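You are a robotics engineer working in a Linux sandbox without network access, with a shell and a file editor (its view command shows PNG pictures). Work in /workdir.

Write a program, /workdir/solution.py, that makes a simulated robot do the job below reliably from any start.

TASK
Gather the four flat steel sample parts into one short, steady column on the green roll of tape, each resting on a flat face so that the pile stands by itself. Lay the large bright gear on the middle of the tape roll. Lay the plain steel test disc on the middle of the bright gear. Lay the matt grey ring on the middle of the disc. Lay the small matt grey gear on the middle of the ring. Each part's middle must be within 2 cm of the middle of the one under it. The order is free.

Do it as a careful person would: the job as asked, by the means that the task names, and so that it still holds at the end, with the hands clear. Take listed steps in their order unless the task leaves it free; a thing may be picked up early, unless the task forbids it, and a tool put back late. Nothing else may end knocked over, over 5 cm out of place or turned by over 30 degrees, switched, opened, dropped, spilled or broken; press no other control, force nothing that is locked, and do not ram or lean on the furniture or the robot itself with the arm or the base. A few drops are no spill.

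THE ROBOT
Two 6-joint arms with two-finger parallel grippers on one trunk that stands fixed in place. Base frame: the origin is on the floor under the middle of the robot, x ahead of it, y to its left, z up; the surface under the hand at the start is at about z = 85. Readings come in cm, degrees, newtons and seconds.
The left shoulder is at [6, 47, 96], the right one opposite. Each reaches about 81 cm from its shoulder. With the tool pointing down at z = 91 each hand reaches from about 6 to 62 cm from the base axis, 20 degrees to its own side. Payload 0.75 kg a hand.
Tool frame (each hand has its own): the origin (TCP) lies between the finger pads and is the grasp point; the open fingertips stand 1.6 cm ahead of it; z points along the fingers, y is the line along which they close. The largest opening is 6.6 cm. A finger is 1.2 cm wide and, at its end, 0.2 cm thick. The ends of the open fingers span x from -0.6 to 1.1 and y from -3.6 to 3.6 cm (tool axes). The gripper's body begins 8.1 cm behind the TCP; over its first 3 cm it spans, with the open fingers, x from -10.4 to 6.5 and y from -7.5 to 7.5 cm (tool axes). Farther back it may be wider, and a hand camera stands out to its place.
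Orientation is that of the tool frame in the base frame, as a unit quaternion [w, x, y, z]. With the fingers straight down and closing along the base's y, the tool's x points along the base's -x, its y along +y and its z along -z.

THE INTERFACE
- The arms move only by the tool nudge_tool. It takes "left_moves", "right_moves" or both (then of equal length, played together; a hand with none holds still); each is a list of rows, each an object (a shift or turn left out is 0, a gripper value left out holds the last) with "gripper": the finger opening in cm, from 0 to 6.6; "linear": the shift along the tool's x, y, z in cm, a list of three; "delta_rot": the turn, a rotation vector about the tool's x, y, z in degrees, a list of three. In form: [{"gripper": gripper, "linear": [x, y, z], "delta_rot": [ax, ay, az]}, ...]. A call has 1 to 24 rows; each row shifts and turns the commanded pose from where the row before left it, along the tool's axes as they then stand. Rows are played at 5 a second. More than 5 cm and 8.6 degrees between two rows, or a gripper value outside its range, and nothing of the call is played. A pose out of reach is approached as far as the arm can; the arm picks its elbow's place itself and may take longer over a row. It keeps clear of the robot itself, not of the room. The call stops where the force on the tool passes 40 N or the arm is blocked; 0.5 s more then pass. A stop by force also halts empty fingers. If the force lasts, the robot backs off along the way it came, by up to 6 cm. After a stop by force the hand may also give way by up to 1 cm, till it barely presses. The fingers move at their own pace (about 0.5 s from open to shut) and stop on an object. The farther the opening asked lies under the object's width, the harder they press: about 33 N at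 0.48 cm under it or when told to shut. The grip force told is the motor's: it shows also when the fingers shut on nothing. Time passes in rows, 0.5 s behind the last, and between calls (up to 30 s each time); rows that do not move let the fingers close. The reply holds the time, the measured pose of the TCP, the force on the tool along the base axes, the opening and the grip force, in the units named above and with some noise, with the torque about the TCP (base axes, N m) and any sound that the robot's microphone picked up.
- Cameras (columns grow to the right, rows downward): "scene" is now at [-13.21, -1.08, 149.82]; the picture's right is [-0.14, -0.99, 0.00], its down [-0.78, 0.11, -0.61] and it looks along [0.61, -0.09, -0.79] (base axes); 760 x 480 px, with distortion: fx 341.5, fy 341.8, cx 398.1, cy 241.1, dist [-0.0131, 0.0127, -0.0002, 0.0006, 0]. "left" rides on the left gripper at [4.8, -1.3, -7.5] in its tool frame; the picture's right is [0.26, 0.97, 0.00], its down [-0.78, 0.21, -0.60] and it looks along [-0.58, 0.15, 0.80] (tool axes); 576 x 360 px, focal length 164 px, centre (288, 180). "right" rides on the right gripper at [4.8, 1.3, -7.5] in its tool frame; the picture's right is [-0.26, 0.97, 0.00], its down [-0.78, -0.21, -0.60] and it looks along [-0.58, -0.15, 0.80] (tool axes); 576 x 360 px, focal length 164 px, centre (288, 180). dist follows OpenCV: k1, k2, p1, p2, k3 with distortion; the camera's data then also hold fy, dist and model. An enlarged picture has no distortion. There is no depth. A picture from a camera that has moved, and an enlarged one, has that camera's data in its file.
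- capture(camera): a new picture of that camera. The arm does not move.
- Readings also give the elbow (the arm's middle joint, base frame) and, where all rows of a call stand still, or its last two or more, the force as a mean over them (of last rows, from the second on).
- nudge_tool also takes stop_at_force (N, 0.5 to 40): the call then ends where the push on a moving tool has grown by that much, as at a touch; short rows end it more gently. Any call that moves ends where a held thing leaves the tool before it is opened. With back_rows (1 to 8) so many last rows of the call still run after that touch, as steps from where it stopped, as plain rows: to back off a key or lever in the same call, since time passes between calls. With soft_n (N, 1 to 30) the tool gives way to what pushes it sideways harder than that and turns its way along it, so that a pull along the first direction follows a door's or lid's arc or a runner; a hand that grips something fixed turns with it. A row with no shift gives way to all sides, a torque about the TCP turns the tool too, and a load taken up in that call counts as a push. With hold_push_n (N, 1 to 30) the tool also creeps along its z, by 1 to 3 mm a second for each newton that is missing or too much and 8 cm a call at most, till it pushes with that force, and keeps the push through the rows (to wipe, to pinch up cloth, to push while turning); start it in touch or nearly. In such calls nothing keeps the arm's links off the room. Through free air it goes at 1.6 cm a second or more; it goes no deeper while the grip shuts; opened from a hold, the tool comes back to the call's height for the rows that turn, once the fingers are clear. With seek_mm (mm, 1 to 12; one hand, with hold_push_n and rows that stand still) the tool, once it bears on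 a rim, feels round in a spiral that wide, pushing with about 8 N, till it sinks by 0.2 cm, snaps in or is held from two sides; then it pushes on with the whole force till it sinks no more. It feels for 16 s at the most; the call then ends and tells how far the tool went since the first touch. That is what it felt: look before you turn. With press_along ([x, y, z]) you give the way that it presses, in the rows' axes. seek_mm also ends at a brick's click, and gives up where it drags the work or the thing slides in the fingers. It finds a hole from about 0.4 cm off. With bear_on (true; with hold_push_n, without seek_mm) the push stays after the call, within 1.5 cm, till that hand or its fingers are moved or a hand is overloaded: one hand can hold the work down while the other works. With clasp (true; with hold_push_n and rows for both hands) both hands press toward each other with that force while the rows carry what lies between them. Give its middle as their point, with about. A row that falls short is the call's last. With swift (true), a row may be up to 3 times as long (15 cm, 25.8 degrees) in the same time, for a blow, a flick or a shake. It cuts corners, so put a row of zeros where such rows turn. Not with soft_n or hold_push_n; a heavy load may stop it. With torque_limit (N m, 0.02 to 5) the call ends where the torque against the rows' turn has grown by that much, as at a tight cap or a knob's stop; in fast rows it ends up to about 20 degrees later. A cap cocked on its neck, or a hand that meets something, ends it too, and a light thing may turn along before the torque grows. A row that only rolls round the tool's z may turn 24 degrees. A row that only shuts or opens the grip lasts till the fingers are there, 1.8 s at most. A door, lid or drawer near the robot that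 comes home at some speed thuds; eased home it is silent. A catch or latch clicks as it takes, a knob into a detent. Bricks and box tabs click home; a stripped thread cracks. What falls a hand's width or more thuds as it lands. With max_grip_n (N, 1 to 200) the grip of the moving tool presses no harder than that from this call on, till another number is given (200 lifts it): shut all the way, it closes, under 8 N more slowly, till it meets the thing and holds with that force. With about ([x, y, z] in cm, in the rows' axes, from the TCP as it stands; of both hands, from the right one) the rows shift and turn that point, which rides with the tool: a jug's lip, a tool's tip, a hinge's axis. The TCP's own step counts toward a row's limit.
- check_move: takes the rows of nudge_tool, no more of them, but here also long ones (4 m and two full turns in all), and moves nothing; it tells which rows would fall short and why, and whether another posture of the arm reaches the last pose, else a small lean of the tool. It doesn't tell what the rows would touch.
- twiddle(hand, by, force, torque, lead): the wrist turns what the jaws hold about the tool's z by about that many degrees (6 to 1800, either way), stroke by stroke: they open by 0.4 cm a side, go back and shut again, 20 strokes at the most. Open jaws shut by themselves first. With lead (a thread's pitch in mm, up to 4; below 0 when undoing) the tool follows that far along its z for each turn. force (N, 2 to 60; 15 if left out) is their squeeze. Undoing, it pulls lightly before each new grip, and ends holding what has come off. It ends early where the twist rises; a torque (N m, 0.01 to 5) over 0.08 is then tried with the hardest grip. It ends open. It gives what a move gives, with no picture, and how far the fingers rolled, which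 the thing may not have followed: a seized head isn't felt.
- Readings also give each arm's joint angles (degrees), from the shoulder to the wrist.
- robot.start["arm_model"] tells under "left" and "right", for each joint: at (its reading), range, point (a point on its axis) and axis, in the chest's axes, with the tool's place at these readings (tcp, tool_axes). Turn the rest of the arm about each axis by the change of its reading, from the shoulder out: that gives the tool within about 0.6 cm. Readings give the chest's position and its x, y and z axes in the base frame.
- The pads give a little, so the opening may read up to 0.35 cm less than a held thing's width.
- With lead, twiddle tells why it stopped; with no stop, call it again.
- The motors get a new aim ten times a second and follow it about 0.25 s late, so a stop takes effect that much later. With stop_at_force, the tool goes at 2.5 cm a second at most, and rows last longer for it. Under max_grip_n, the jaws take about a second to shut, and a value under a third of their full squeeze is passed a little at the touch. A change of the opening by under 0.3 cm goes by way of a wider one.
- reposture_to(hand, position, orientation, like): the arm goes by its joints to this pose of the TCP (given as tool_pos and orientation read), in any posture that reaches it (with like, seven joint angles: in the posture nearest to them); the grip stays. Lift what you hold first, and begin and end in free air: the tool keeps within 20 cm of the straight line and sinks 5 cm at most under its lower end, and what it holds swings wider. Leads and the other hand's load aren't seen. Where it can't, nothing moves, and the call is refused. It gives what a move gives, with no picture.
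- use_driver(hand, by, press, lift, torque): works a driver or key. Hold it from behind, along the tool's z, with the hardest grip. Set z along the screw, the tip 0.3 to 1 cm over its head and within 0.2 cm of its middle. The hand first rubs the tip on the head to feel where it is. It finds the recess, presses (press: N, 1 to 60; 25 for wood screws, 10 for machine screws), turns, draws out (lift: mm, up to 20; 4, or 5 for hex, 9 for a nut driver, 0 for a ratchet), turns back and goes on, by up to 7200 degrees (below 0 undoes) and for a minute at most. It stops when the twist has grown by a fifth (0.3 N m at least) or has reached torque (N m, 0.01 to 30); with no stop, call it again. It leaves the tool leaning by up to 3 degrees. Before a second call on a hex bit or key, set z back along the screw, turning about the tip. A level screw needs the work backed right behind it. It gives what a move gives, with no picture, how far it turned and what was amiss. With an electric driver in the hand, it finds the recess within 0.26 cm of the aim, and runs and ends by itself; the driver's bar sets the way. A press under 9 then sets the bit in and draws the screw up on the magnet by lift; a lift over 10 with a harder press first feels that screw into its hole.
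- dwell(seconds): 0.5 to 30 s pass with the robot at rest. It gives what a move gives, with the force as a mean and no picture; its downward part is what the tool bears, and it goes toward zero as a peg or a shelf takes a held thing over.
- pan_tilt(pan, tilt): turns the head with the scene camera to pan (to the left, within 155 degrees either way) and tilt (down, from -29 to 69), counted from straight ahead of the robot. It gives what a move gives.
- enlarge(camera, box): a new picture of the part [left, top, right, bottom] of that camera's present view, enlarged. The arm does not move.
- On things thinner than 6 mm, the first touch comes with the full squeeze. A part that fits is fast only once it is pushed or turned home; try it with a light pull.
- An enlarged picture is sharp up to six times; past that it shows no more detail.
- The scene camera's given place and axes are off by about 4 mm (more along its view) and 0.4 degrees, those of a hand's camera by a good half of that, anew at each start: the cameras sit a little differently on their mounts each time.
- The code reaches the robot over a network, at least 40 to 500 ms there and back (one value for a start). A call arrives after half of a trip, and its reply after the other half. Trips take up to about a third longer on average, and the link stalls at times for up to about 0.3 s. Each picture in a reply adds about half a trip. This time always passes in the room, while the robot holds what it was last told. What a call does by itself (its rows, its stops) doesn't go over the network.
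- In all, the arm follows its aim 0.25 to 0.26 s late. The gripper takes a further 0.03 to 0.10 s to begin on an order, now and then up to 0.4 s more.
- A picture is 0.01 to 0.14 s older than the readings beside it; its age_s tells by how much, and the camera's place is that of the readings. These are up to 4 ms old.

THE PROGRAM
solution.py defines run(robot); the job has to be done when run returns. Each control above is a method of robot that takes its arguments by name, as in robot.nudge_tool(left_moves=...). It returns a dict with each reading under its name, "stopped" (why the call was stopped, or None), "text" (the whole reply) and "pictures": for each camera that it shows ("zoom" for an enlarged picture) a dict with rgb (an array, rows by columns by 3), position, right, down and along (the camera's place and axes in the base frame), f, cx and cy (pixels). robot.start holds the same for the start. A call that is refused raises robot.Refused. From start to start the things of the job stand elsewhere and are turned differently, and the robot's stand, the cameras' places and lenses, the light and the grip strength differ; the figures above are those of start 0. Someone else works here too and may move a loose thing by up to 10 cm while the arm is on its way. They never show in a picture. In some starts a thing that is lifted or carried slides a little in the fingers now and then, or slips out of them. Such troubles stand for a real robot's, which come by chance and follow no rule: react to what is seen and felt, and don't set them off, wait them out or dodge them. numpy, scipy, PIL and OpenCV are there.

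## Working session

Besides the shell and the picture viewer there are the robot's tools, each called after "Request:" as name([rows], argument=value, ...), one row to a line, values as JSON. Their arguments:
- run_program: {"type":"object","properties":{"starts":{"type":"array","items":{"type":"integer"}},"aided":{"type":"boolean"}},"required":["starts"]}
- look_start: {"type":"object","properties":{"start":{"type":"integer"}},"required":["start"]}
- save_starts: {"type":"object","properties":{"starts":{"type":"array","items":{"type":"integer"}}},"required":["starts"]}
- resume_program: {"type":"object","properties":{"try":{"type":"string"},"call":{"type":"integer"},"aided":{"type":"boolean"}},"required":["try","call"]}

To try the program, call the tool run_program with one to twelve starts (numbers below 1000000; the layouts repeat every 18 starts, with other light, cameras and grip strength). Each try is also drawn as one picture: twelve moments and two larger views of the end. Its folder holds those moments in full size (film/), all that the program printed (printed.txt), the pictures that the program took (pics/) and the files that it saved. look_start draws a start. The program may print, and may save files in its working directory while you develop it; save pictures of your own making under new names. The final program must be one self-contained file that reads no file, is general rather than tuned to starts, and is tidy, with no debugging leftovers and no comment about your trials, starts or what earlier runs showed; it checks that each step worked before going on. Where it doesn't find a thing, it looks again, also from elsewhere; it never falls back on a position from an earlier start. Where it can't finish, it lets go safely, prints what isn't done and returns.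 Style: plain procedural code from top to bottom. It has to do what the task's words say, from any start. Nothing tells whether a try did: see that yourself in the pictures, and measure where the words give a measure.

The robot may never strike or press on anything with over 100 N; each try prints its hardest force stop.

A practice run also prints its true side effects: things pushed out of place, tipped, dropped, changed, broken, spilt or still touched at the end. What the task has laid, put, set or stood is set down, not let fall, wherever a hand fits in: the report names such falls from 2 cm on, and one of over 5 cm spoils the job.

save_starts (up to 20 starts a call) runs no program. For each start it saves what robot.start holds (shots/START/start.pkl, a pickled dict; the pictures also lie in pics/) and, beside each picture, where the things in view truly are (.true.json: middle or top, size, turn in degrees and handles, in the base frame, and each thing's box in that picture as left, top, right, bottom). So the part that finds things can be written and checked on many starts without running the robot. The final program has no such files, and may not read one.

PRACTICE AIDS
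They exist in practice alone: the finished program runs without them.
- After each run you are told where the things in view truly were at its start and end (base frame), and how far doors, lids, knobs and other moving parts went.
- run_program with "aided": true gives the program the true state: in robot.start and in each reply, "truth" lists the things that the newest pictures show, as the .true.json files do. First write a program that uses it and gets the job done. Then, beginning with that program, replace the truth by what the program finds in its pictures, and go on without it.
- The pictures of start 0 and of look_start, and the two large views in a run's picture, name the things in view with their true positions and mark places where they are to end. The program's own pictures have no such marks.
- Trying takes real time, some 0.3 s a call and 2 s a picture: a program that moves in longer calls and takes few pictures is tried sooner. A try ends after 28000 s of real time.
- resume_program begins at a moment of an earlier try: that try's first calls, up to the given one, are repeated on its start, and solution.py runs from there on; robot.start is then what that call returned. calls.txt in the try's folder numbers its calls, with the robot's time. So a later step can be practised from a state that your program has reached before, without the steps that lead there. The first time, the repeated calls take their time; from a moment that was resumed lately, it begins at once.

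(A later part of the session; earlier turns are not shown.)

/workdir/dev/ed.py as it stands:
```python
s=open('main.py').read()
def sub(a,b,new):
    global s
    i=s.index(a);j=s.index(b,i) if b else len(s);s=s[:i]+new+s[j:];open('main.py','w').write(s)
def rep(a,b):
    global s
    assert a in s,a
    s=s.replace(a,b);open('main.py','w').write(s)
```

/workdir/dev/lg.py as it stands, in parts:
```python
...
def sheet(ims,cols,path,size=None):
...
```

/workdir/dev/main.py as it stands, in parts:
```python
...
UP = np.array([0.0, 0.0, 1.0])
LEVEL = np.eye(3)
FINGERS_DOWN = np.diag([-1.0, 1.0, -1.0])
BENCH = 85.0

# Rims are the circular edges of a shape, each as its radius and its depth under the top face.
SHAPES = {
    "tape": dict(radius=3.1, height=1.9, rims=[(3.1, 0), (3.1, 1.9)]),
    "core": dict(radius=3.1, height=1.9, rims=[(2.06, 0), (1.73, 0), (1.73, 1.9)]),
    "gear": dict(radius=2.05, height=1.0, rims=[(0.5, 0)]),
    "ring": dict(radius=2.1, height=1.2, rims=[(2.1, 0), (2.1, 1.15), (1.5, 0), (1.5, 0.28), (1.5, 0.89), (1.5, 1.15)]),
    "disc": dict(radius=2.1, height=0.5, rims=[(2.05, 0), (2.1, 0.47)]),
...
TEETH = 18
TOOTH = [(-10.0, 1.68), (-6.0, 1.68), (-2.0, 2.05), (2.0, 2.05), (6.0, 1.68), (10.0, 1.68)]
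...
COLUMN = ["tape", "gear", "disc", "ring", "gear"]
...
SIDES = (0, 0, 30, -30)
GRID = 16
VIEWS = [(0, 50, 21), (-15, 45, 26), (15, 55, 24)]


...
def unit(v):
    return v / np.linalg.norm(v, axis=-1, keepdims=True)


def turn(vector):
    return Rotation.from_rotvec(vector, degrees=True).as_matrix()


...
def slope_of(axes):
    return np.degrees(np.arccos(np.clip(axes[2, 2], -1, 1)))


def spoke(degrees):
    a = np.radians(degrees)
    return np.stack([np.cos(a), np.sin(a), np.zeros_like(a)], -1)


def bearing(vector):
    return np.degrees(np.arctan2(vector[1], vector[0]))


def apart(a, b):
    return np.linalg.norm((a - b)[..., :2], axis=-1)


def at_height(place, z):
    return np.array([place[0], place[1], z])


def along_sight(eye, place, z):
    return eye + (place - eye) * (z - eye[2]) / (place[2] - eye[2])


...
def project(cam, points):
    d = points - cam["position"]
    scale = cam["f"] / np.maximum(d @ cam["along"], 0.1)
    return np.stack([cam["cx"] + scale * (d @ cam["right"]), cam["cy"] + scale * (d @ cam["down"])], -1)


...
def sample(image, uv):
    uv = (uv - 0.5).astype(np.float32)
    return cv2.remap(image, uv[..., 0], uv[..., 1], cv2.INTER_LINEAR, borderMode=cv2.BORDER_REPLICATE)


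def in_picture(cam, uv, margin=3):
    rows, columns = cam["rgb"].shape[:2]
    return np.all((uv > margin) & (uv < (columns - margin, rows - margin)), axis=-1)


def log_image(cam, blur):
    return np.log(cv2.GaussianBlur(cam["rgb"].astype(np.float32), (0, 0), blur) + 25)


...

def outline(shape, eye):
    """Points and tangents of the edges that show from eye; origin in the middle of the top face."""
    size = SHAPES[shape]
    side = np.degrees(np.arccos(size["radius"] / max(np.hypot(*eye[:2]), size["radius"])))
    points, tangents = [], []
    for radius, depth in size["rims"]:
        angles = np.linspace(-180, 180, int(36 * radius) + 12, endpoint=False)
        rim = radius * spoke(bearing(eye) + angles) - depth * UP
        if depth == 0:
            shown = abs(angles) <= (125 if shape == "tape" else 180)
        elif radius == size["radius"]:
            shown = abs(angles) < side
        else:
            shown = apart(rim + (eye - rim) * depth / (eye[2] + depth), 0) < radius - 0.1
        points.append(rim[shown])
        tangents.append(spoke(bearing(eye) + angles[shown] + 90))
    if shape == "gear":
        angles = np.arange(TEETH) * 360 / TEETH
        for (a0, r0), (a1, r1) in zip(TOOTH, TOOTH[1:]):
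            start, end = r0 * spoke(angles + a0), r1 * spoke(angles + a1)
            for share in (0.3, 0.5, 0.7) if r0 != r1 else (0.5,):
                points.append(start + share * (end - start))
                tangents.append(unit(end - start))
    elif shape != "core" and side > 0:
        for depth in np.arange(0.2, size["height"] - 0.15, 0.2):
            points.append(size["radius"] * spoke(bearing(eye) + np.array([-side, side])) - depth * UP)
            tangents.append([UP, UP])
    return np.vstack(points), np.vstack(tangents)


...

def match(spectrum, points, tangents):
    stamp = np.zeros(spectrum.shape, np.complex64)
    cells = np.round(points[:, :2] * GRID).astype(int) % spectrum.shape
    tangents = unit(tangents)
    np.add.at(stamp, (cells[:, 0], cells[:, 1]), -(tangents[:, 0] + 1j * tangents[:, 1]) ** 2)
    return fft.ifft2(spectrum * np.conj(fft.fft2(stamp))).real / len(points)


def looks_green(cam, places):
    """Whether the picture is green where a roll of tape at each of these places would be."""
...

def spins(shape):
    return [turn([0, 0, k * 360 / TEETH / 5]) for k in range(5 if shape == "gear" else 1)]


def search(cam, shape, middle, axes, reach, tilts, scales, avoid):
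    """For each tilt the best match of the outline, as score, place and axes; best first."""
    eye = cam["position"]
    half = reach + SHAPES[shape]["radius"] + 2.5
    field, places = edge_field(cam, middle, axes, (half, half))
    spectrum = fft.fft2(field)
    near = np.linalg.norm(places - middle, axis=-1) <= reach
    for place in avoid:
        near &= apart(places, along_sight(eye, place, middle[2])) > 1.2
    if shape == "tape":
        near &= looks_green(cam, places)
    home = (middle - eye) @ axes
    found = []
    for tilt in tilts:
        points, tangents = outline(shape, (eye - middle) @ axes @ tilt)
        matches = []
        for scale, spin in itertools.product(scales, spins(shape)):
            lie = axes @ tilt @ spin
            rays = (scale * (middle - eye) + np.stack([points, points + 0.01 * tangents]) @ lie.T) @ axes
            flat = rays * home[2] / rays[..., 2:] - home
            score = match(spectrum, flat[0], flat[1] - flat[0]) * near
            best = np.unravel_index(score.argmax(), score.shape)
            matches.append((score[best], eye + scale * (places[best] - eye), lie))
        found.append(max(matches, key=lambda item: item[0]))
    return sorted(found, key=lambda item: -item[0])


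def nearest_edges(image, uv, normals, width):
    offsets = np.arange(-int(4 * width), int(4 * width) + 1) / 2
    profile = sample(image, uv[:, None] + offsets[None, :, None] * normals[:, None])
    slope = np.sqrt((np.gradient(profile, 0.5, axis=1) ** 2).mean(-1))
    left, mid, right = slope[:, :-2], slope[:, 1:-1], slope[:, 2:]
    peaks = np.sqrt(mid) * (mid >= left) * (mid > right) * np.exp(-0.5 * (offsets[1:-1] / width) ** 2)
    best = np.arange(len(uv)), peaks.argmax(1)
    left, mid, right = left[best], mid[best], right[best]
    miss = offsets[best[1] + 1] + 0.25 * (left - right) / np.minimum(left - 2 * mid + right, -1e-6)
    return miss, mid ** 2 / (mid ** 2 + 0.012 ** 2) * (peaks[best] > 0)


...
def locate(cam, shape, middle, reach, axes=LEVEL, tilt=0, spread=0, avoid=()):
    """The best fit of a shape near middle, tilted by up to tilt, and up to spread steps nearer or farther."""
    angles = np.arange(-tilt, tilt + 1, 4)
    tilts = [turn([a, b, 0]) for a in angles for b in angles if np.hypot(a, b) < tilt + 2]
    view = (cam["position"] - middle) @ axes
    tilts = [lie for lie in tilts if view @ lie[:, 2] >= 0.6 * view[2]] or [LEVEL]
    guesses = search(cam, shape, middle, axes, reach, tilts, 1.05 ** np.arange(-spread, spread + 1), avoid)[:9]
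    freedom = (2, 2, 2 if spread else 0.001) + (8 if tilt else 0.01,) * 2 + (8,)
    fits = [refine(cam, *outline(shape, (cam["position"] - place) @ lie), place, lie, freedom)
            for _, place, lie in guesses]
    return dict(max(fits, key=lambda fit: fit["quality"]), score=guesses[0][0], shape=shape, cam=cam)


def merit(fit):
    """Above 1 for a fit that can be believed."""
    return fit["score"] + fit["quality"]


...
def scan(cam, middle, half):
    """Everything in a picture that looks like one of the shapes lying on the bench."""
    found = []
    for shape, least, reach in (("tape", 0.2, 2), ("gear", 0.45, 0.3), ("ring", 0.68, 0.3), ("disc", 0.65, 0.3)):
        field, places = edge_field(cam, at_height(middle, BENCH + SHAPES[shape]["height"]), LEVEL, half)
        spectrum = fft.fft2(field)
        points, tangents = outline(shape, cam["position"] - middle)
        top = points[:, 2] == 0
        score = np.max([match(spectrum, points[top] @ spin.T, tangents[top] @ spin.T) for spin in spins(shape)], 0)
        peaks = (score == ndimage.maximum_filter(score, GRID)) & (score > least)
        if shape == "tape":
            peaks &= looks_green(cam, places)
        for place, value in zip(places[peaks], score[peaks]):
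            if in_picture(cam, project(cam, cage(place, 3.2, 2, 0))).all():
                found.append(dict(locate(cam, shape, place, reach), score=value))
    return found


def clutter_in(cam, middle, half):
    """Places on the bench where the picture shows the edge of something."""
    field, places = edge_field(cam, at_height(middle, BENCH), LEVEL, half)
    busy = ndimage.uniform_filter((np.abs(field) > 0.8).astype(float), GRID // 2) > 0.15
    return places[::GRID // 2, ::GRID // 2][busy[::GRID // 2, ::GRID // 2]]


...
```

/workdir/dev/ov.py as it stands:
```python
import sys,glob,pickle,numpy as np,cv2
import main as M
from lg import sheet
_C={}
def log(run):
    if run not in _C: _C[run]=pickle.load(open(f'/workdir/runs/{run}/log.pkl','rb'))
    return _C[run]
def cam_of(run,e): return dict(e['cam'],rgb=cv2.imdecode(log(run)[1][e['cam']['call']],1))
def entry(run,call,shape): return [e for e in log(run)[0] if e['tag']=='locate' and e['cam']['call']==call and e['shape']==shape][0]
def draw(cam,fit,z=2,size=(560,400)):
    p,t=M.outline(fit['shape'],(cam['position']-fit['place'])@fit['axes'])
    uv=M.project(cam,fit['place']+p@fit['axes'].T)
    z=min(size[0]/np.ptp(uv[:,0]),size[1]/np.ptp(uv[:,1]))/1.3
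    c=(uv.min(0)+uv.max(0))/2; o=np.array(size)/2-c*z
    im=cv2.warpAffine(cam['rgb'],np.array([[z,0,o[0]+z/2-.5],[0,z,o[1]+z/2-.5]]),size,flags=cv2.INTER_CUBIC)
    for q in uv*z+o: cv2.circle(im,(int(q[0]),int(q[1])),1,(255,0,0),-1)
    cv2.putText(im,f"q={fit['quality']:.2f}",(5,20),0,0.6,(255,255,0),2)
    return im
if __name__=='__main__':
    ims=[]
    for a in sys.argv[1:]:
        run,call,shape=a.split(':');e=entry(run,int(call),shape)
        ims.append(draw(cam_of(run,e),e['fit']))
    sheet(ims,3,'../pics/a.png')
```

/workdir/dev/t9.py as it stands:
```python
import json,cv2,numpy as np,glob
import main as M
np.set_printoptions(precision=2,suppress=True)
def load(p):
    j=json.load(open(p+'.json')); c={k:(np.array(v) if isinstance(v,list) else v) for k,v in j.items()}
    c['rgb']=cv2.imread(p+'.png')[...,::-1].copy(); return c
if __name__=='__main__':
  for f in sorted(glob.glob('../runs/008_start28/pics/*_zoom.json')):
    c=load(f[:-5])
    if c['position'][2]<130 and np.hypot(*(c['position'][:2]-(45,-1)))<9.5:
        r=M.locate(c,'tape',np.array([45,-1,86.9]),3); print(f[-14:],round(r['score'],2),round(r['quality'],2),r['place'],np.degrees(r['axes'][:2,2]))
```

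```bash
cd /workdir/dev; cat lg.py; python3 - <<'EOF'
from t9 import load
from lg import sheet
ims=[load('../runs/016_start1001/pics/%s_zoom'%n)['rgb'] for n in ('035','037','040','041','045','046')]
import cv2
ims=[cv2.resize(i,(640,400)) for i in ims]
sheet(ims,2,'../pics/a.png')
EOF
```

```text
import pickle, cv2, numpy as np
def load(path):
    L=pickle.load(open(path+'/log.pkl','rb'))
    for e in L:
        for c in e['r']['pictures'].values():
            c['rgb']=cv2.imdecode(c['rgb'],1)
        e['T']={t['name']:t for t in e['r'].get('truth',[]) or []}
        P=list(e['r']['pictures'].values())
        e['c']=P[0] if P else None
    return L
def sheet(ims,cols,path,size=None):
    if size: ims=[cv2.resize(i,size,interpolation=cv2.INTER_AREA) for i in ims]
    h=max(i.shape[0] for i in ims);w=max(i.shape[1] for i in ims)
    W=np.zeros((h*((len(ims)+cols-1)//cols),w*cols,3),np.uint8)
    for j,i in enumerate(ims):
        if i.ndim==2:i=np.dstack([i]*3)
        W[j//cols*h:j//cols*h+i.shape[0],j%cols*w:j%cols*w+i.shape[1]]=i
    cv2.imwrite(path,W[...,::-1])
```

View /workdir/pics/a.png

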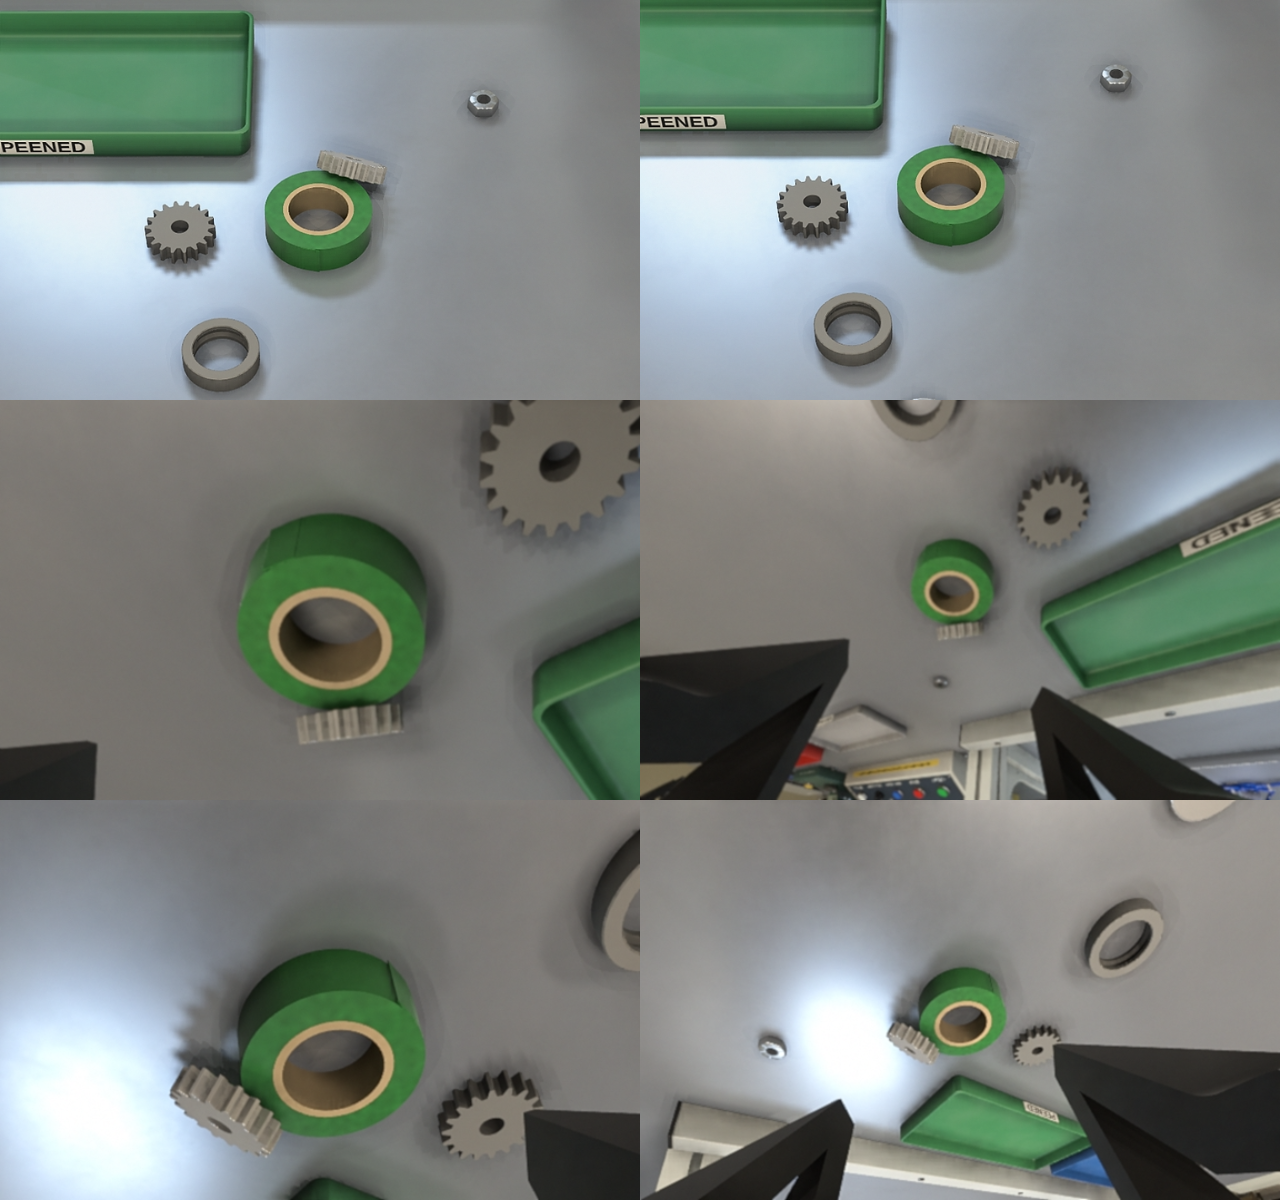

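```bash
cd /workdir/dev; ls ../runs | sed 's/_start.*//' | uniq -c | tr '\n' ' '; grep -l "Not done" ../runs/*/printed.txt; cat ev.sh; cat stats.py | head -50; python3 - <<'EOF'
import pickle,glob
L,P=pickle.load(open('/workdir/runs/014_start30/log.pkl','rb'))
e=[e for e in L if e['tag']=='bench'][1]
print(e['truth']['bright gear'])
s=pickle.load(open(glob.glob('/workdir/shots/*/start.pkl')[0],'rb'))
m=s['arm_model']['left']; print(m['range'],m['point'],m['tcp'])
EOF
```

```text
      1 002       6 003       1 004       6 005      11 006      10 007       2 008       1 009       3 010       6 011       6 012       3 013      12 014      12 015      12 016 ../runs/004_start3/printed.txt
../runs/005_start0/printed.txt
../runs/005_start1/printed.txt
../runs/005_start6/printed.txt
../runs/005_start7/printed.txt
../runs/007_start18/printed.txt
../runs/007_start19/printed.txt
../runs/007_start25/printed.txt
../runs/007_start26/printed.txt
../runs/007_start27/printed.txt
../runs/008_start28/printed.txt
../runs/011_start18/printed.txt
../runs/011_start19/printed.txt
../runs/011_start20/printed.txt
../runs/011_start22/printed.txt
../runs/011_start23/printed.txt
../runs/012_start24/printed.txt
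../runs/016_start1001/printed.txt
#!/bin/bash
# brief events of runs with prefix $1
cd /workdir/runs; for r in $1_*; do echo "$r: $(grep -E "^(PLAN|PICK|LAY|ASIDE|BENCH|The col|Not done|Trace|calibrate .* False|SEARCH|DROP)| move .* False|out of reach" $r/printed.txt | sed -E "s/BENCH.*pile (\([^)]*\)) (m=[-0-9.]*).*/\n   [\1] \2/; s/PICK \(array.*/pick/; s/['(),]//g; s/PLAN //; s/ *#[0-9]* move .* False.*/STOP/; s/swing 0 lean 28 //; s/LAY True/laid/" | cut -c1-100 | tr '\n' ' ' | sed 's/    \[/| [/g')"; done
import sys,glob,re,pickle,numpy as np
np.set_printoptions(precision=2,suppress=True,linewidth=200)
N=['insulating tape','bright gear','test disc','matt ring','matt gear']; H=[1.9,1,.5,1.2,1]
from collections import defaultdict
S=defaultdict(list)
for pre in sys.argv[1:]:
  for r in sorted(glob.glob(f'../runs/{pre}_*')):
    L,P=pickle.load(open(r+'/log.pkl','rb'))
    tapecalls={e['cam']['call'] for e in L if e['tag']=='locate' and e['shape']=='tape' and e['loose']}
    for e in L:
        if e['tag']=='bench': first=True;firstp=True;n=len(e['pile'])+1;S['margin%d'%(n-1)].append(e['margin'])
        if e['tag']=='locate' and e['loose'] and e['cam']['position'][2]<130:
            f=e['fit'];tilt=np.degrees(np.arccos(min(1,f['axes'][:,2]@e['axes'][:,2])));d=f['place']-e['middle']
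            if e['shape']=='tape':
                S['tape q'].append(f['quality'])
                if first and e['truth']:
                    S['arrive gap'].append(e['truth'][N[min(n,4)]]['centre'][2]-H[min(n,4)]/2-85-sum(H[:n]));S['tape1 dxy'].append(np.hypot(*d[:2]));S['tape1 dz'].append(d[2]);S['tape1 tilt'].append(tilt)
                if not first: S['tapeN tilt'].append(tilt);S['tapeN d'].append(np.linalg.norm(d))
                first=False
            elif e['cam']['call'] in tapecalls:
                S['held q '+e['shape']].append(f['quality']);S['held d'].append(np.linalg.norm(d));S['held tilt'].append(tilt)
                if np.linalg.norm(d)>0.4 or tilt>4 or f['quality']<0.4: print(r[8:],e['cam']['call'],'held',e['shape'],d,round(tilt,1),round(f['quality'],2))
            else:
                S['pick q '+e['shape']].append(f['quality'])
                if f['quality']>0.4:
                    k='pick1' if firstp else 'pickN'
                    S[k+' dxy'].append(np.hypot(*d[:2]));S[k+' dz'].append(d[2]);S[k+' tilt'].append(tilt)
                    if not firstp and tilt>3: print(r[8:],e['cam']['call'],'pick',e['shape'],d,round(tilt,1),round(f['quality'],2))
                firstp=False
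for k in sorted(S): print(k.ljust(12),len(S[k]),np.percentile(S[k],[0,2,10,50,90,98,100]))
{'name': 'bright gear', 'centre': [45.0, -0.9, 87.4], 'size': [4.1, 4.1, 1.0], 'yaw': -64.0, 'tilt': 0, 'foot_top_z': [86.9, 87.9]}
[[-175.0, 175.0], [-104.0, 70.0], [0.0, 0.0], [2.0, 178.0], [-175.0, 175.0], [-105.0, 126.0], [-175.0, 175.0]] [[6.0, 47.0, -4.8], [6.0, 47.0, 0.0], [6.0, 47.0, 0.0], [15.95, 33.89, 25.78], [28.04, 17.96, 25.84], [34.09, 9.99, 25.87], [33.99, 10.12, 15.39]] [33.92, 10.24, 5.9]
```

```bash
cd /workdir/dev; cat bench1.py; echo ------; cat bench2.py; grep -h "SEARCH close" ../runs/01[0-4]*/printed.txt | head -60
```

```text
# refit all logged hand-camera sightings with perturbed priors; report disagreement
import glob,random,sys,importlib
from ov import *
from collections import defaultdict
from multiprocessing import Pool
M=importlib.import_module(sys.argv[1]); shapes=sys.argv[2].split(',')
np.set_printoptions(precision=2,suppress=True,linewidth=200)
def job(r):
    cv2.setNumThreads(1)
    out=[];L=log(r)[0];rng=np.random.default_rng(0)
    tapecalls={e['cam']['call'] for e in L if e['tag']=='locate' and e['shape']=='tape' and e['loose']}
    for e in L:
        if e['tag']!='locate' or not e['loose'] or e['fit']['quality']<0.3 or e['shape'] not in shapes: continue
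        if rng.random()>0.4 and e['reach']<2.9: continue
        c=cam_of(r,e);f=e['fit'];fits=[]
        for k in range(3):
            d=rng.uniform(-1,1,3)*(0.45*e['reach'],0.45*e['reach'],0.15*e['reach']);t=M.turn(np.r_[rng.uniform(-4,4,2),0])
            fits.append(M.locate(c,e['shape'],f['place']+d,e['reach'],t@f['axes'],*((8,2) if e['reach']>2.9 else (4,1))))
        b=max(fits,key=lambda x:x['quality'])
        kind=e['shape']+(' held' if e['shape']!='tape' and e['cam']['call'] in tapecalls else ' far' if e['reach']>2.9 else '')
        for x in fits: out.append((kind,r,e['cam']['call'],x['quality'],np.linalg.norm(x['place']-b['place']),np.degrees(np.arccos(min(1,x['axes'][:,2]@b['axes'][:,2]))),np.linalg.norm(x['place']-f['place']),np.degrees(np.arccos(min(1,x['axes'][:,2]@f['axes'][:,2])))))
    _C.clear();return out
from ov import _C
R=[r.split('/')[-1] for r in sorted(glob.glob('../runs/00[679]_*'))]
O=sum(Pool(2).map(job,R),[])
for k in sorted({o[0] for o in O}):
    A=np.array([o[3:] for o in O if o[0]==k]);print(k.ljust(10),len(A),'q',np.percentile(A[:,0],[0,2,50]),'d',np.percentile(A[:,1],[90,99,100]),'tilt',np.percentile(A[:,2],[90,99,100]),'vs old',np.percentile(A[:,3],[50,99]),np.percentile(A[:,4],[50,99]),'bad',((A[:,1]>.3)|(A[:,2]>3)).sum())
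print([f'{o[1]}:{o[2]}:{o[0]} {o[3]:.2f} {o[4]:.1f} {o[5]:.0f}' for o in O if o[4]>.3 or o[5]>3][:20])
------
# replay all logged bench surveys
import glob,sys,json,re
from t9 import *
from ov import log,_C
from multiprocessing import Pool
from collections import defaultdict
np.set_printoptions(linewidth=200)
N=['insulating tape','bright gear','test disc','matt ring','matt gear']
class Fake:
    def __init__(s,f): s.f=list(f)
    def pan_tilt(s,**k): pass
    def capture(s,**k): return dict(pictures=dict(scene=load(s.f.pop(0)[:-5])))
    def enlarge(s,**k): return dict(pictures=dict(zoom=load(s.f.pop(0)[:-5])))
def job(r):
    cv2.setNumThreads(1);out=[]
    F=sorted(f for f in glob.glob(f'../runs/{r}/pics/*.json') if 'true' not in f)
    B=[e for e in log(r)[0] if e['tag']=='bench'];_C.clear()
    I=[i for i,f in enumerate(F) if f.endswith('scene.json') and i>3 and len(F)>i+4 and all('zoom' in g for g in F[i+1:i+5])]
    if len(I)!=len(B): print(r,len(I),len(B));return []
    for i,b in zip(I,B):
        T=b['truth'];tp=np.array(T[N[0]]['centre']);found=[]
        for k,y in enumerate((24,-3,-30)): found+=M.scan(load(F[i+1+k][:-5]),np.array([42,y,85]),(24,30))
        good=[t['quality'] for t in found if t['shape']=='tape' and M.apart(t['place'],tp)<2]
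        out.append(('tape true',max(good,default=0),r,i));out.append(('tape false',max([t['quality'] for t in found if t['shape']=='tape' and M.apart(t['place'],tp)>=2],default=0),r,i))
        out.append(('n tape',sum(t['shape']=='tape' for t in found),r,i))
        if not good: continue
        place=max([t for t in found if t['shape']=='tape'],key=lambda t:t['quality'])['place']
        cam=load(F[i+4][:-5]);tape=M.locate(cam,'tape',place,1);out.append(('tape zoom',tape['quality'],r,i))
        n=sum(T[N[k]]['centre'][2]>87 and M.apart(np.array(T[N[k]]['centre']),tp)<3.2 for k in range(1,5))
        for k in range(5):
            if k==0: t=M.locate(cam,'core',tape['place'],.3)
            else: t=M.locate(cam,M.COLUMN[k],tape['place']+M.HEIGHTS[1:k+1].sum()*M.UP,3)
            out.append((f'pile{n} opt{k}',t['score']+t['quality']-0.05*M.apart(t['place'],tape['place']),r,i))
        parts=[p for p in M.distinct_parts(found) if not M.in_line(p,tape['place']+2*M.UP,3.5)]
        for k in range(n+1,5):
            c=np.array(T[N[k]]['centre']);m=[p for p in parts if p['shape']==M.COLUMN[k] and M.apart(p['place'],c)<2]
            if T[N[k]]['tilt'] in (0,180): out.append(('loose '+N[k],m[0]['score'] if m else 0,r,i));out.append(('loose q '+N[k],m[0]['quality'] if m else 0,r,i))
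            parts=[p for p in parts if not any(p is q for q in m)]
        out.append(('spurious',len(parts),r,i))
    return out
R=[r.split('/')[-1] for r in sorted(glob.glob('../runs/00[679]_*'))]
O=sum(Pool(2).map(job,R,1),[])
for k in sorted({o[0] for o in O}):
    A=sorted(o[1:] for o in O if o[0]==k);print(k.ljust(20),len(A),np.percentile([a[0] for a in A],[0,5,50,95,100]),A[0][1:],A[-1][1:])
SEARCH close 1 ([34.0, -9.9, 86.3], 9)
SEARCH close 9 ([40.1, -7.9, 86.7], 41)
SEARCH close 9 ([40.1, -7.9, 86.8], 41)
SEARCH close 9 ([40.1, -7.9, 86.8], 41)
SEARCH close 9 ([40.1, -7.9, 86.8], 41)
SEARCH close 9 ([40.1, -7.9, 86.8], 41)
SEARCH close 9 ([40.1, -7.9, 86.7], 41)
SEARCH close 9 ([40.1, -7.9, 86.8], 41)
SEARCH close 9 ([40.1, -7.9, 86.8], 41)
SEARCH close 9 ([33.5, 6.6, 86.2], 20)
SEARCH close 9 ([40.6, -2.2, 86.7], 37)
SEARCH close 9 ([41.3, -4.0, 86.4], 28)
SEARCH close 4 None
SEARCH close 9 ([49.2, 3.2, 87.3], 46)
SEARCH close 4 None
SEARCH close 9 ([49.2, 1.2, 87.3], 46)
SEARCH close 4 None
SEARCH close 9 ([49.8, 2.2, 87.3], 45)
SEARCH close 9 ([49.9, 1.9, 87.3], 45)
SEARCH close 9 ([49.9, 2.3, 87.3], 45)
SEARCH close 9 ([49.9, 2.4, 87.3], 45)
SEARCH close 9 ([49.9, 2.4, 87.3], 45)
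SEARCH close 9 ([49.9, 2.4, 87.3], 45)
SEARCH close 9 ([48.3, -4.3, 86.6], 36)
SEARCH close 9 ([51.2, -4.9, 86.5], 29)
SEARCH close 9 ([43.9, 4.0, 86.9], 23)
SEARCH close 9 ([48.7, 6.1, 87.2], 46)
SEARCH close 9 ([48.8, 6.6, 87.2], 46)
SEARCH close 9 ([48.8, 6.5, 87.2], 46)
SEARCH close 9 ([48.2, 6.9, 87.2], 46)
SEARCH close 9 ([48.2, 6.9, 87.2], 46)
SEARCH close 9 ([48.2, 7.2, 87.2], 46)
SEARCH close 9 ([42.8, -4.8, 86.9], 31)
SEARCH close 1 ([28.7, -5.7, 86.3], 9)
SEARCH close 9 ([26.0, 14.6, 86.7], 23)
SEARCH close 9 ([41.0, -1.3, 86.6], 33)
SEARCH close 9 ([48.6, 7.1, 87.2], 46)
SEARCH close 9 ([48.6, 6.9, 87.2], 46)
SEARCH close 9 ([48.6, 7.0, 87.2], 46)
SEARCH close 9 ([48.6, 6.9, 87.2], 46)
SEARCH close 9 ([48.8, 6.3, 87.2], 45)
SEARCH close 9 ([48.8, 6.6, 87.2], 45)
SEARCH close 9 ([48.8, 5.9, 87.2], 45)
SEARCH close 9 ([48.8, 6.1, 87.2], 46)
SEARCH close 1 ([33.7, -9.8, 86.3], 8)
SEARCH close 9 ([39.8, -1.3, 86.6], 34)
SEARCH close 4 None
SEARCH close 1 ([34.3, 8.0, 86.8], 17)
SEARCH close 9 None
SEARCH close 9 None
SEARCH close 9 None
SEARCH close 9 ([47.8, -4.2, 87.1], 40)
SEARCH close 9 ([50.2, -5.4, 86.5], 30)
SEARCH close 9 ([28.5, 9.9, 86.7], 23)
SEARCH close 9 ([39.7, 0.7, 87.2], 34)
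SEARCH close 9 ([39.9, 1.0, 87.2], 33)
SEARCH close 9 ([35.1, 3.5, 86.0], 0)
SEARCH close 9 ([44.7, -14.3, 86.3], 10)
```

```bash
cd /workdir/dev; cat > e1.py <<'EOF'
from ed import *
sub('def outline(shape, eye):','def match(', '''def teeth():
    """Points and tangents round a gear's face."""
    angles = np.arange(TEETH) * 360 / TEETH
    points, tangents = [], []
    for (a0, r0), (a1, r1) in zip(TOOTH, TOOTH[1:]):
        start, end = r0 * spoke(angles + a0), r1 * spoke(angles + a1)
        for share in (0.3, 0.5, 0.7) if r0 != r1 else (0.5,):
            points.append(start + share * (end - start))
            tangents.append(unit(end - start))
    return np.vstack(points), np.vstack(tangents)


def uprights(size, angles, depths):
    """Points and tangents of lines that run across the flank."""
    points = np.vstack([size["radius"] * spoke(angles) - depth * UP for depth in depths])
    return points, np.tile(UP, (len(points), 1))


def face_edges(shape, eye, side):
    size, edges = SHAPES[shape], []
    for radius, depth in size["rims"]:
        angles = np.linspace(-180, 180, int(36 * radius) + 12, endpoint=False)
        rim = radius * spoke(bearing(eye) + angles) - depth * UP
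        if depth == 0:
            shown = abs(angles) <= (125 if shape == "tape" else 180)
        elif radius == size["radius"]:
            shown = abs(angles) < side
        else:
            shown = apart(rim + (eye - rim) * depth / (eye[2] + depth), 0) < radius - 0.1
        edges.append((rim[shown], spoke(bearing(eye) + angles[shown] + 90)))
    if shape == "gear":
        edges.append(teeth())
    elif shape != "core" and side > 0:
        edges.append(uprights(size, bearing(eye) + np.array([-side, side]), np.arange(0.2, size["height"] - 0.15, 0.2)))
    return edges


def flank_edges(shape, eye, side):
    size = SHAPES[shape]
    near = bearing(eye) + np.degrees(np.arcsin(np.linspace(-0.98, 0.98, 30))) * side / 90
    arcs = [(near, 0), (near, size["height"])] + [(near + 180, 0)] * (unit(eye)[2] > 0.05).item()
    edges = [((size["radius"] - 0.1 * (shape == "gear")) * spoke(arc) - depth * UP, spoke(arc + 90)) for arc, depth in arcs]
    edges.append(uprights(size, bearing(eye) + np.array([-side, side]), np.linspace(0.1, size["height"] - 0.1, 12)))
    if shape == "gear":
        tips = (np.arange(TEETH)[:, None] * 360 / TEETH + (-2, 2)).ravel()
        edges.append(uprights(size, tips[spoke(tips) @ unit(eye) > 0.5], (0.25, 0.5, 0.75)))
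    return edges


def outline(shape, eye):
    """Points and tangents of the edges that show from eye; origin in the middle of the top face."""
    radius, height = SHAPES[shape]["radius"], SHAPES[shape]["height"]
    if eye[2] < -height / 2:
        points, tangents = outline(shape, eye * MIRROR - height * UP)
        return points * MIRROR - height * UP, tangents
    side = np.degrees(np.arccos(radius / max(np.hypot(*eye[:2]), radius)))
    points, tangents = zip(*(face_edges if unit(eye)[2] > EDGE_ON else flank_edges)(shape, eye, side))
    return np.vstack(points), np.vstack(tangents)


def edge_field(cam, middle, half):
    """Edge directions, as doubled angles, of the picture laid flat on the level of middle."""
    nx, ny = (fft.next_fast_len(int(2 * h * GRID)) for h in half)
    x, y = np.meshgrid((np.arange(nx) - nx // 2) / GRID, (np.arange(ny) - ny // 2) / GRID, indexing="ij")
    places = middle + np.stack([x, y, np.zeros_like(x)], -1)
    uv = project(cam, places)
    per_cm = cam["f"] / np.linalg.norm(middle - cam["position"])
    flat = sample(log_image(cam, max(0.6, 0.4 * per_cm / GRID)), uv)
    gx, gy = np.gradient(flat, axis=(0, 1))
    field = ((gx + 1j * gy) ** 2).mean(-1) * in_picture(cam, uv)
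    return (field / (np.abs(field) + 0.02 ** 2)).astype(np.complex64), places


''')
sub('def search(cam','def nearest_edges', '''def search(cam, shape, middle, reach, lies, scales, avoid):
    """For each way that the shape may lie the best match of its outline, as score, place and axes; best first."""
    eye = cam["position"]
    half = reach + SHAPES[shape]["radius"] + 2.5
    field, places = edge_field(cam, middle, (half, half))
    spectrum = fft.fft2(field)
    near = apart(places, middle) <= reach
    for place in avoid:
        near &= apart(places, along_sight(eye, place, middle[2])) > 1.2
    if shape == "tape":
        near &= looks_green(cam, places)
    home = middle - eye
    found = []
    for lie in lies:
        points, tangents = outline(shape, -home @ lie)
        matches = []
        for scale, spin in itertools.product(scales, spins(shape)):
            rays = scale * home + np.stack([points, points + 0.01 * tangents]) @ (lie @ spin).T
            flat = rays * home[2] / rays[..., 2:] - home
            score = match(spectrum, flat[0], flat[1] - flat[0]) * near
            best = np.unravel_index(score.argmax(), score.shape)
            matches.append((score[best], eye + scale * (places[best] - eye), lie @ spin))
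        found.append(max(matches, key=lambda item: item[0]))
    return sorted(found, key=lambda item: -item[0])


''')
sub('    tilts = [turn([a, b, 0]) for a','    freedom = (2, 2', '''    lies = [axes @ turn([a, b, 0]) for a in angles for b in angles if np.hypot(a, b) < tilt + 2]
    guesses = search(cam, shape, middle, reach, lies, 1.05 ** np.arange(-spread, spread + 1), avoid)[:9]
''')
rep('BENCH + SHAPES[shape]["height"]), LEVEL, half)','BENCH + SHAPES[shape]["height"]), half)')
rep('at_height(middle, BENCH), LEVEL, half)','at_height(middle, BENCH), half)')
rep('BENCH = 85.0\n','MIRROR = np.array([1.0, 1.0, -1.0])\nBENCH = 85.0\n')
rep('GRID = 16\n','GRID = 16\nEDGE_ON = 0.35\n')
EOF
python3 e1.py; cat > t20.py <<'EOF'
from t9 import *
from ov import draw
from lg import sheet
import time
ims=[]
for n in ('037','057','075'):
    c=load('../runs/016_start1001/pics/%s_zoom'%n)
    for sh in ('gear','disc','ring'):
        t=time.time()
        f=M.locate(c,sh,np.array([45,-1,86.3]),9,tilt=48,avoid=[np.array([44.6,-.6,86.9]),np.array([44.1,7.4,86]),np.array([35.1,4.7,86.2])])
        print(n,sh,round(f['score'],2),round(f['quality'],2),f['place'],round(M.slope_of(f['axes'])),round(M.bearing(f['axes'][:,2])),round(time.time()-t,1))
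        ims.append(draw(c,f,size=(420,300)))
sheet(ims,3,'../pics/a.png')
EOF
python3 t20.py
```

```text
037 gear 0.55 0.59 [49.43 -3.06 86.3 ] 43 -21 5.3
037 disc 0.55 0.4 [51.06  5.25 86.3 ] 33 -3 1.1
037 ring 0.55 0.58 [51.62  4.94 86.3 ] 46 0 1.2
057 gear 0.57 0.59 [49.27 -3.   86.3 ] 44 -21 5.3
057 disc 0.53 0.42 [50.88  5.86 86.3 ] 33 -8 1.2
057 ring 0.54 0.56 [51.53  5.29 86.3 ] 46 0 1.3
075 gear 0.64 0.63 [49.67 -3.09 86.3 ] 42 -22 5.6
075 disc 0.62 0.42 [46.25 -1.11 86.3 ] 15 149 1.2
075 ring 0.61 0.53 [49.85 -3.17 86.3 ] 44 -21 1.2
```

View /workdir/pics/a.png

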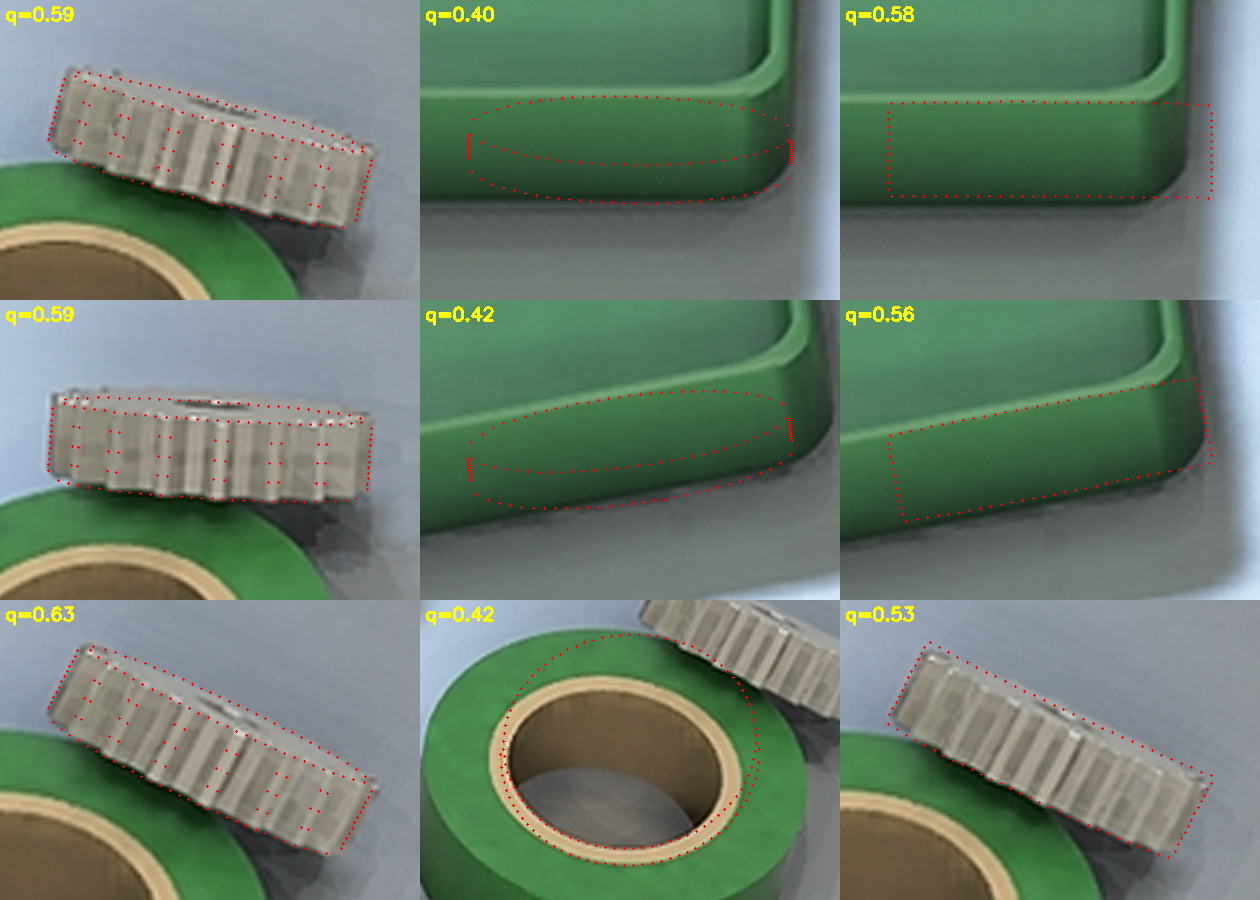

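```bash
cd /workdir/dev; grep -nE "DROP|BENCH|TRUE|SEARCH|Not done" ../runs/012_start24/printed.txt | cut -c1-230 | tail -22; cat > t21.py <<'EOF'
# chroma of steel faces and flanks vs. tape, in all logged fits
import glob
from ov import *
from ov import _C
from collections import defaultdict
np.set_printoptions(precision=2,suppress=True,linewidth=200)
S=defaultdict(list)
for r in [r.split('/')[-1] for r in sorted(glob.glob('../runs/00[679]_*')+glob.glob('../runs/014_*'))]:
    L=log(r)[0]
    for e in L[::3]:
        if e['tag']!='locate' or e['fit']['quality']<0.6 or e['shape']=='core': continue
        c=cam_of(r,e);f=e['fit'];ch=np.ptp(M.log_image(c,1),axis=-1)
        eye=(c['position']-f['place'])@f['axes'];sz=M.SHAPES[e['shape']]
        a=M.spoke(M.bearing(eye)+np.arange(-50,51,5.))
        for k,p in (('top',a*(sz['radius']-0.45)),('flank',a*(sz['radius']-.05)-sz['height']/2*M.UP)):
            S[e['shape'],k,'head' if c['position'][2]>130 else 'hand'].append(np.median(M.sample(ch,M.project(c,f['place']+p@f['axes'].T)[None])))
    _C.clear()
for k in sorted(S): print(k,len(S[k]),np.percentile(S[k],[0,2,10,50,90,98,100]))
EOF
python3 t21.py
```

```text
67:BENCH #65 tape [44.62 -6.06 86.9 ] pile [1, 2] m=1.22 top [ 0.1  -0.16  1.5 ] edge 25.0 [(4, [34.2, -1.9], 0.65, 70), (3, [45.6, 1.7], 0.89)] 
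68:      TRUE it[45.0, -6.0, 85.9]/0 bg[45.0, -6.3, 87.4]/0 td[45.1, -6.2, 88.1]/0 mr[46.1, 1.8, 85.6]/0 mg[34.6, -1.8, 85.5]/0
84:DROP on rim ring 3.5
90:BENCH #88 tape [44.64 -6.1  86.9 ] pile [1, 2] m=1.19 top [ 0.07 -0.14  1.5 ] edge 25.0 [(4, [34.2, -1.9], 0.65, 70), (3, [42.4, 1.8], 0.91)] 
91:      TRUE it[45.0, -6.0, 85.9]/0 bg[45.0, -6.3, 87.4]/0 td[45.1, -6.2, 88.1]/0 mr[42.9, 1.9, 85.6]/180 mg[34.6, -1.8, 85.5]/0
110:DROP on rim ring 4.2
116:BENCH #114 tape [44.64 -6.1  86.9 ] pile [1, 2] m=1.18 top [ 0.07 -0.15  1.5 ] edge 25.0 [(4, [34.2, -1.9], 0.65, 69)] 
117:      TRUE it[45.0, -6.0, 85.9]/0 bg[45.0, -6.3, 87.4]/0 td[45.1, -6.2, 88.1]/0 mr[39.3, -9.3, 86.9]/90 mg[34.6, -1.8, 85.5]/0
120:SEARCH close 9 None
124:SEARCH hand None
128:SEARCH hand None
129:BENCH #129 tape [44.51 -6.02 86.9 ] pile [1, 2] m=1.25 top [ 0.04 -0.14  1.5 ] edge 25.0 [(4, [34.1, -1.8], 0.64, 68)] 
130:      TRUE it[45.0, -6.0, 85.9]/0 bg[45.0, -6.3, 87.4]/0 td[45.1, -6.2, 88.1]/0 mr[39.3, -9.3, 86.9]/90 mg[34.6, -1.8, 85.5]/0
133:SEARCH close 9 None
137:SEARCH hand None
141:SEARCH hand None
142:BENCH #144 tape [44.84 -6.17 86.9 ] pile [1, 2] m=1.18 top [ 0.09 -0.15  1.5 ] edge 25.0 [(4, [34.3, -2.0], 0.62, 70)] 
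143:      TRUE it[45.0, -6.0, 85.9]/0 bg[45.0, -6.3, 87.4]/0 td[45.1, -6.2, 88.1]/0 mr[39.3, -9.3, 86.9]/90 mg[34.6, -1.8, 85.5]/0
146:SEARCH close 9 None
150:SEARCH hand None
154:SEARCH hand None
155:Not done; still to be laid on the column: matt ring, matt gear
('disc', 'flank', 'hand') 107 [0.03 0.03 0.08 0.12 0.16 0.29 0.3 ]
('disc', 'flank', 'head') 16 [0.04 0.05 0.06 0.12 0.19 0.39 0.47]
('disc', 'top', 'hand') 107 [0.   0.   0.02 0.07 0.15 0.18 0.18]
('disc', 'top', 'head') 16 [0.04 0.04 0.05 0.1  0.17 0.17 0.17]
('gear', 'flank', 'hand') 200 [0.03 0.03 0.08 0.12 0.19 0.3  0.4 ]
('gear', 'flank', 'head') 178 [0.02 0.03 0.04 0.11 0.17 0.21 0.25]
('gear', 'top', 'hand') 200 [0.   0.   0.02 0.09 0.17 0.22 0.44]
('gear', 'top', 'head') 178 [0.02 0.04 0.05 0.12 0.17 0.19 0.2 ]
('ring', 'flank', 'hand') 50 [0.03 0.03 0.05 0.12 0.17 0.22 0.42]
('ring', 'flank', 'head') 97 [0.06 0.06 0.07 0.11 0.19 0.2  0.2 ]
('ring', 'top', 'hand') 50 [0.03 0.03 0.05 0.14 0.19 0.23 0.43]
('ring', 'top', 'head') 97 [0.02 0.02 0.04 0.09 0.14 0.18 0.18]
('tape', 'flank', 'hand') 56 [0.33 0.35 0.36 0.42 0.47 0.49 0.52]
('tape', 'flank', 'head') 105 [0.45 0.46 0.48 0.5  0.51 0.53 0.53]
('tape', 'top', 'hand') 56 [0.45 0.45 0.46 0.49 0.53 0.58 0.6 ]
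('tape', 'top', 'head') 105 [0.47 0.47 0.49 0.5  0.52 0.52 0.53]
```

```bash
cd /workdir/dev; cat > e2.py <<'EOF'
from ed import *
rep('''def spins(shape):''','''def beside_grey(cam, places):
    """Whether the picture is grey, as steel is, right by each of these places."""
    colourful = np.ptp(sample(log_image(cam, 1), project(cam, places)), axis=-1)
    return ndimage.minimum_filter(colourful, 7) < 0.3


def spins(shape):''')
rep('''    field, places = edge_field(cam, middle, (half, half))
    spectrum = fft.fft2(field)
''','''    field, places = edge_field(cam, middle, (half, half))
    spectrum = fft.fft2(field * beside_grey(cam, places) if shape in COLUMN[1:] else field)
''')
EOF
python3 e2.py; cat > t22.py <<'EOF'
# all logged wide searches, with the new any-pose search
import glob,time,sys
from ov import *
from ov import _C
from multiprocessing import Pool
np.set_printoptions(precision=1,suppress=True,linewidth=200)
def job(r):
    cv2.setNumThreads(1);out=[];last=None
    for e in log(r)[0]:
        if e['tag']=='locate' and e['reach']==9 and e['k'].get('tilt')==0:
            T=e['truth'];key=str([T[n]['centre'] for n in M.NAMES])
            if key==last: continue
            last=key
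            c=cam_of(r,e);t=time.time()
            f=M.locate(c,e['shape'],e['middle'],9,tilt=90,avoid=e['k'].get('avoid',()))
            n=min((n for n in M.NAMES if e['shape'] in n),key=lambda n:M.apart(np.array(T[n]['centre']),f['place']))
            out.append((f"{r}:{c['call']} {e['shape']} s={f['score']:.2f} q={f['quality']:.2f} {f['place']} sl {M.slope_of(f['axes']):.0f} b {M.bearing(f['axes'][:,2]):.0f} flat {M.merit(e['fit']):.2f} true {T[n]['centre']} {T[n]['tilt']} t={time.time()-t:.0f}",draw(c,f,size=(256,200))))
    _C.clear();return out
R=[r.split('/')[-1] for p in sys.argv[1:] for r in sorted(glob.glob(f'../runs/{p}_*'))]
O=sum(Pool(2).map(job,R,1),[])
for o in O: print(o[0])
sheet([o[1] for o in O],5,'../pics/a.png')
EOF
python3 t22.py 011 012 014
```

```text
011_start18:181 disc s=0.97 q=0.57 [40.9 -8.  85.8] sl 37 b 175 flat 0.87 true [40.6, -7.8, 86.2] 28 t=5
011_start19:89 disc s=0.74 q=0.55 [33.8  6.7 85.8] sl 20 b 42 flat 0.77 true [33.5, 6.3, 86.0] 20 t=5
011_start19:161 disc s=0.99 q=0.55 [41.3 -2.3 85.8] sl 38 b -177 flat 0.85 true [40.9, -2.4, 86.3] 32 t=4
011_start19:208 disc s=0.89 q=0.47 [41.9 -4.  85.8] sl 28 b -141 flat 0.78 true [41.4, -4.2, 86.2] 29 t=4
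011_start20:127 ring s=0.84 q=0.68 [42.4 -1.4 86.5] sl 36 b 107 flat 0.48 true [43.1, -1.9, 86.6] 37 t=5
011_start20:167 ring s=0.89 q=0.67 [42.4 -1.4 86.5] sl 36 b 107 flat 0.50 true [43.1, -1.8, 86.6] 36 t=4
011_start21:63 disc s=0.80 q=0.59 [49.1 -4.4 85.8] sl 35 b -105 flat 0.90 true [48.4, -4.9, 86.4] 35 t=4
011_start21:156 disc s=0.76 q=0.68 [51.8 -4.9 85.8] sl 29 b -76 flat 0.79 true [51.1, -5.5, 86.2] 29 t=4
011_start21:236 ring s=0.81 q=0.70 [44.3  4.1 86.5] sl 23 b -34 flat 0.62 true [43.7, 3.5, 86.4] 24 t=4
011_start22:72 gear s=0.85 q=0.69 [42.6  2.7 86.3] sl 31 b 138 flat 0.40 true [42.3, 2.5, 86.5] 31 t=20
011_start23:34 gear s=0.85 q=0.75 [43.3 -4.8 86.3] sl 31 b -126 flat 0.46 true [43.1, -4.9, 86.4] 31 t=20
011_start23:121 gear s=0.81 q=0.79 [26.3 14.7 86.3] sl 23 b 108 flat 0.49 true [26.0, 14.2, 86.3] 24 t=21
011_start23:201 disc s=0.98 q=0.59 [41.6 -1.3 85.8] sl 32 b -171 flat 0.79 true [41.2, -1.5, 86.3] 33 t=4
011_start23:295 gear s=0.89 q=0.72 [41.4  1.2 86.3] sl 36 b 175 flat 0.42 true [41.2, 0.9, 86.5] 35 t=19
011_start23:396 gear s=0.90 q=0.72 [41.4  1.2 86.3] sl 45 b -170 flat 0.41 true [41.2, 0.9, 86.5] 35 t=19
012_start22:107 disc s=0.98 q=0.68 [40.4 -1.4 85.8] sl 38 b -174 flat 0.84 true [40.1, -1.3, 86.2] 29 t=5
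012_start24:115 ring s=0.59 q=0.47 [38.7 -9.3 86.5] sl 90 b 154 flat 0.48 true [39.3, -9.3, 86.9] 90 t=5
012_start25:32 gear s=0.78 q=0.65 [48.5 -4.2 86.3] sl 40 b -132 flat 0.40 true [47.6, -4.0, 86.6] 40 t=20
012_start25:151 disc s=0.78 q=0.57 [50.8 -5.5 85.8] sl 30 b -106 flat 0.90 true [49.7, -5.4, 86.2] 29 t=4
012_start26:35 gear s=0.69 q=0.74 [28.7 10.  86.3] sl 23 b 111 flat 0.45 true [28.8, 9.3, 86.2] 24 t=20
012_start26:180 ring s=0.95 q=0.62 [40.3  0.7 86.5] sl 33 b 161 flat 0.76 true [40.4, 0.2, 86.5] 32 t=5
012_start26:199 ring s=0.87 q=0.64 [40.5  1.  86.5] sl 32 b 162 flat 0.72 true [40.6, 0.5, 86.5] 32 t=4
014_start37:35 gear s=0.68 q=0.60 [ 44.7 -14.3  86.3] sl 10 b -104 flat 0.61 true [44.8, -13.9, 85.9] 10 t=20
```

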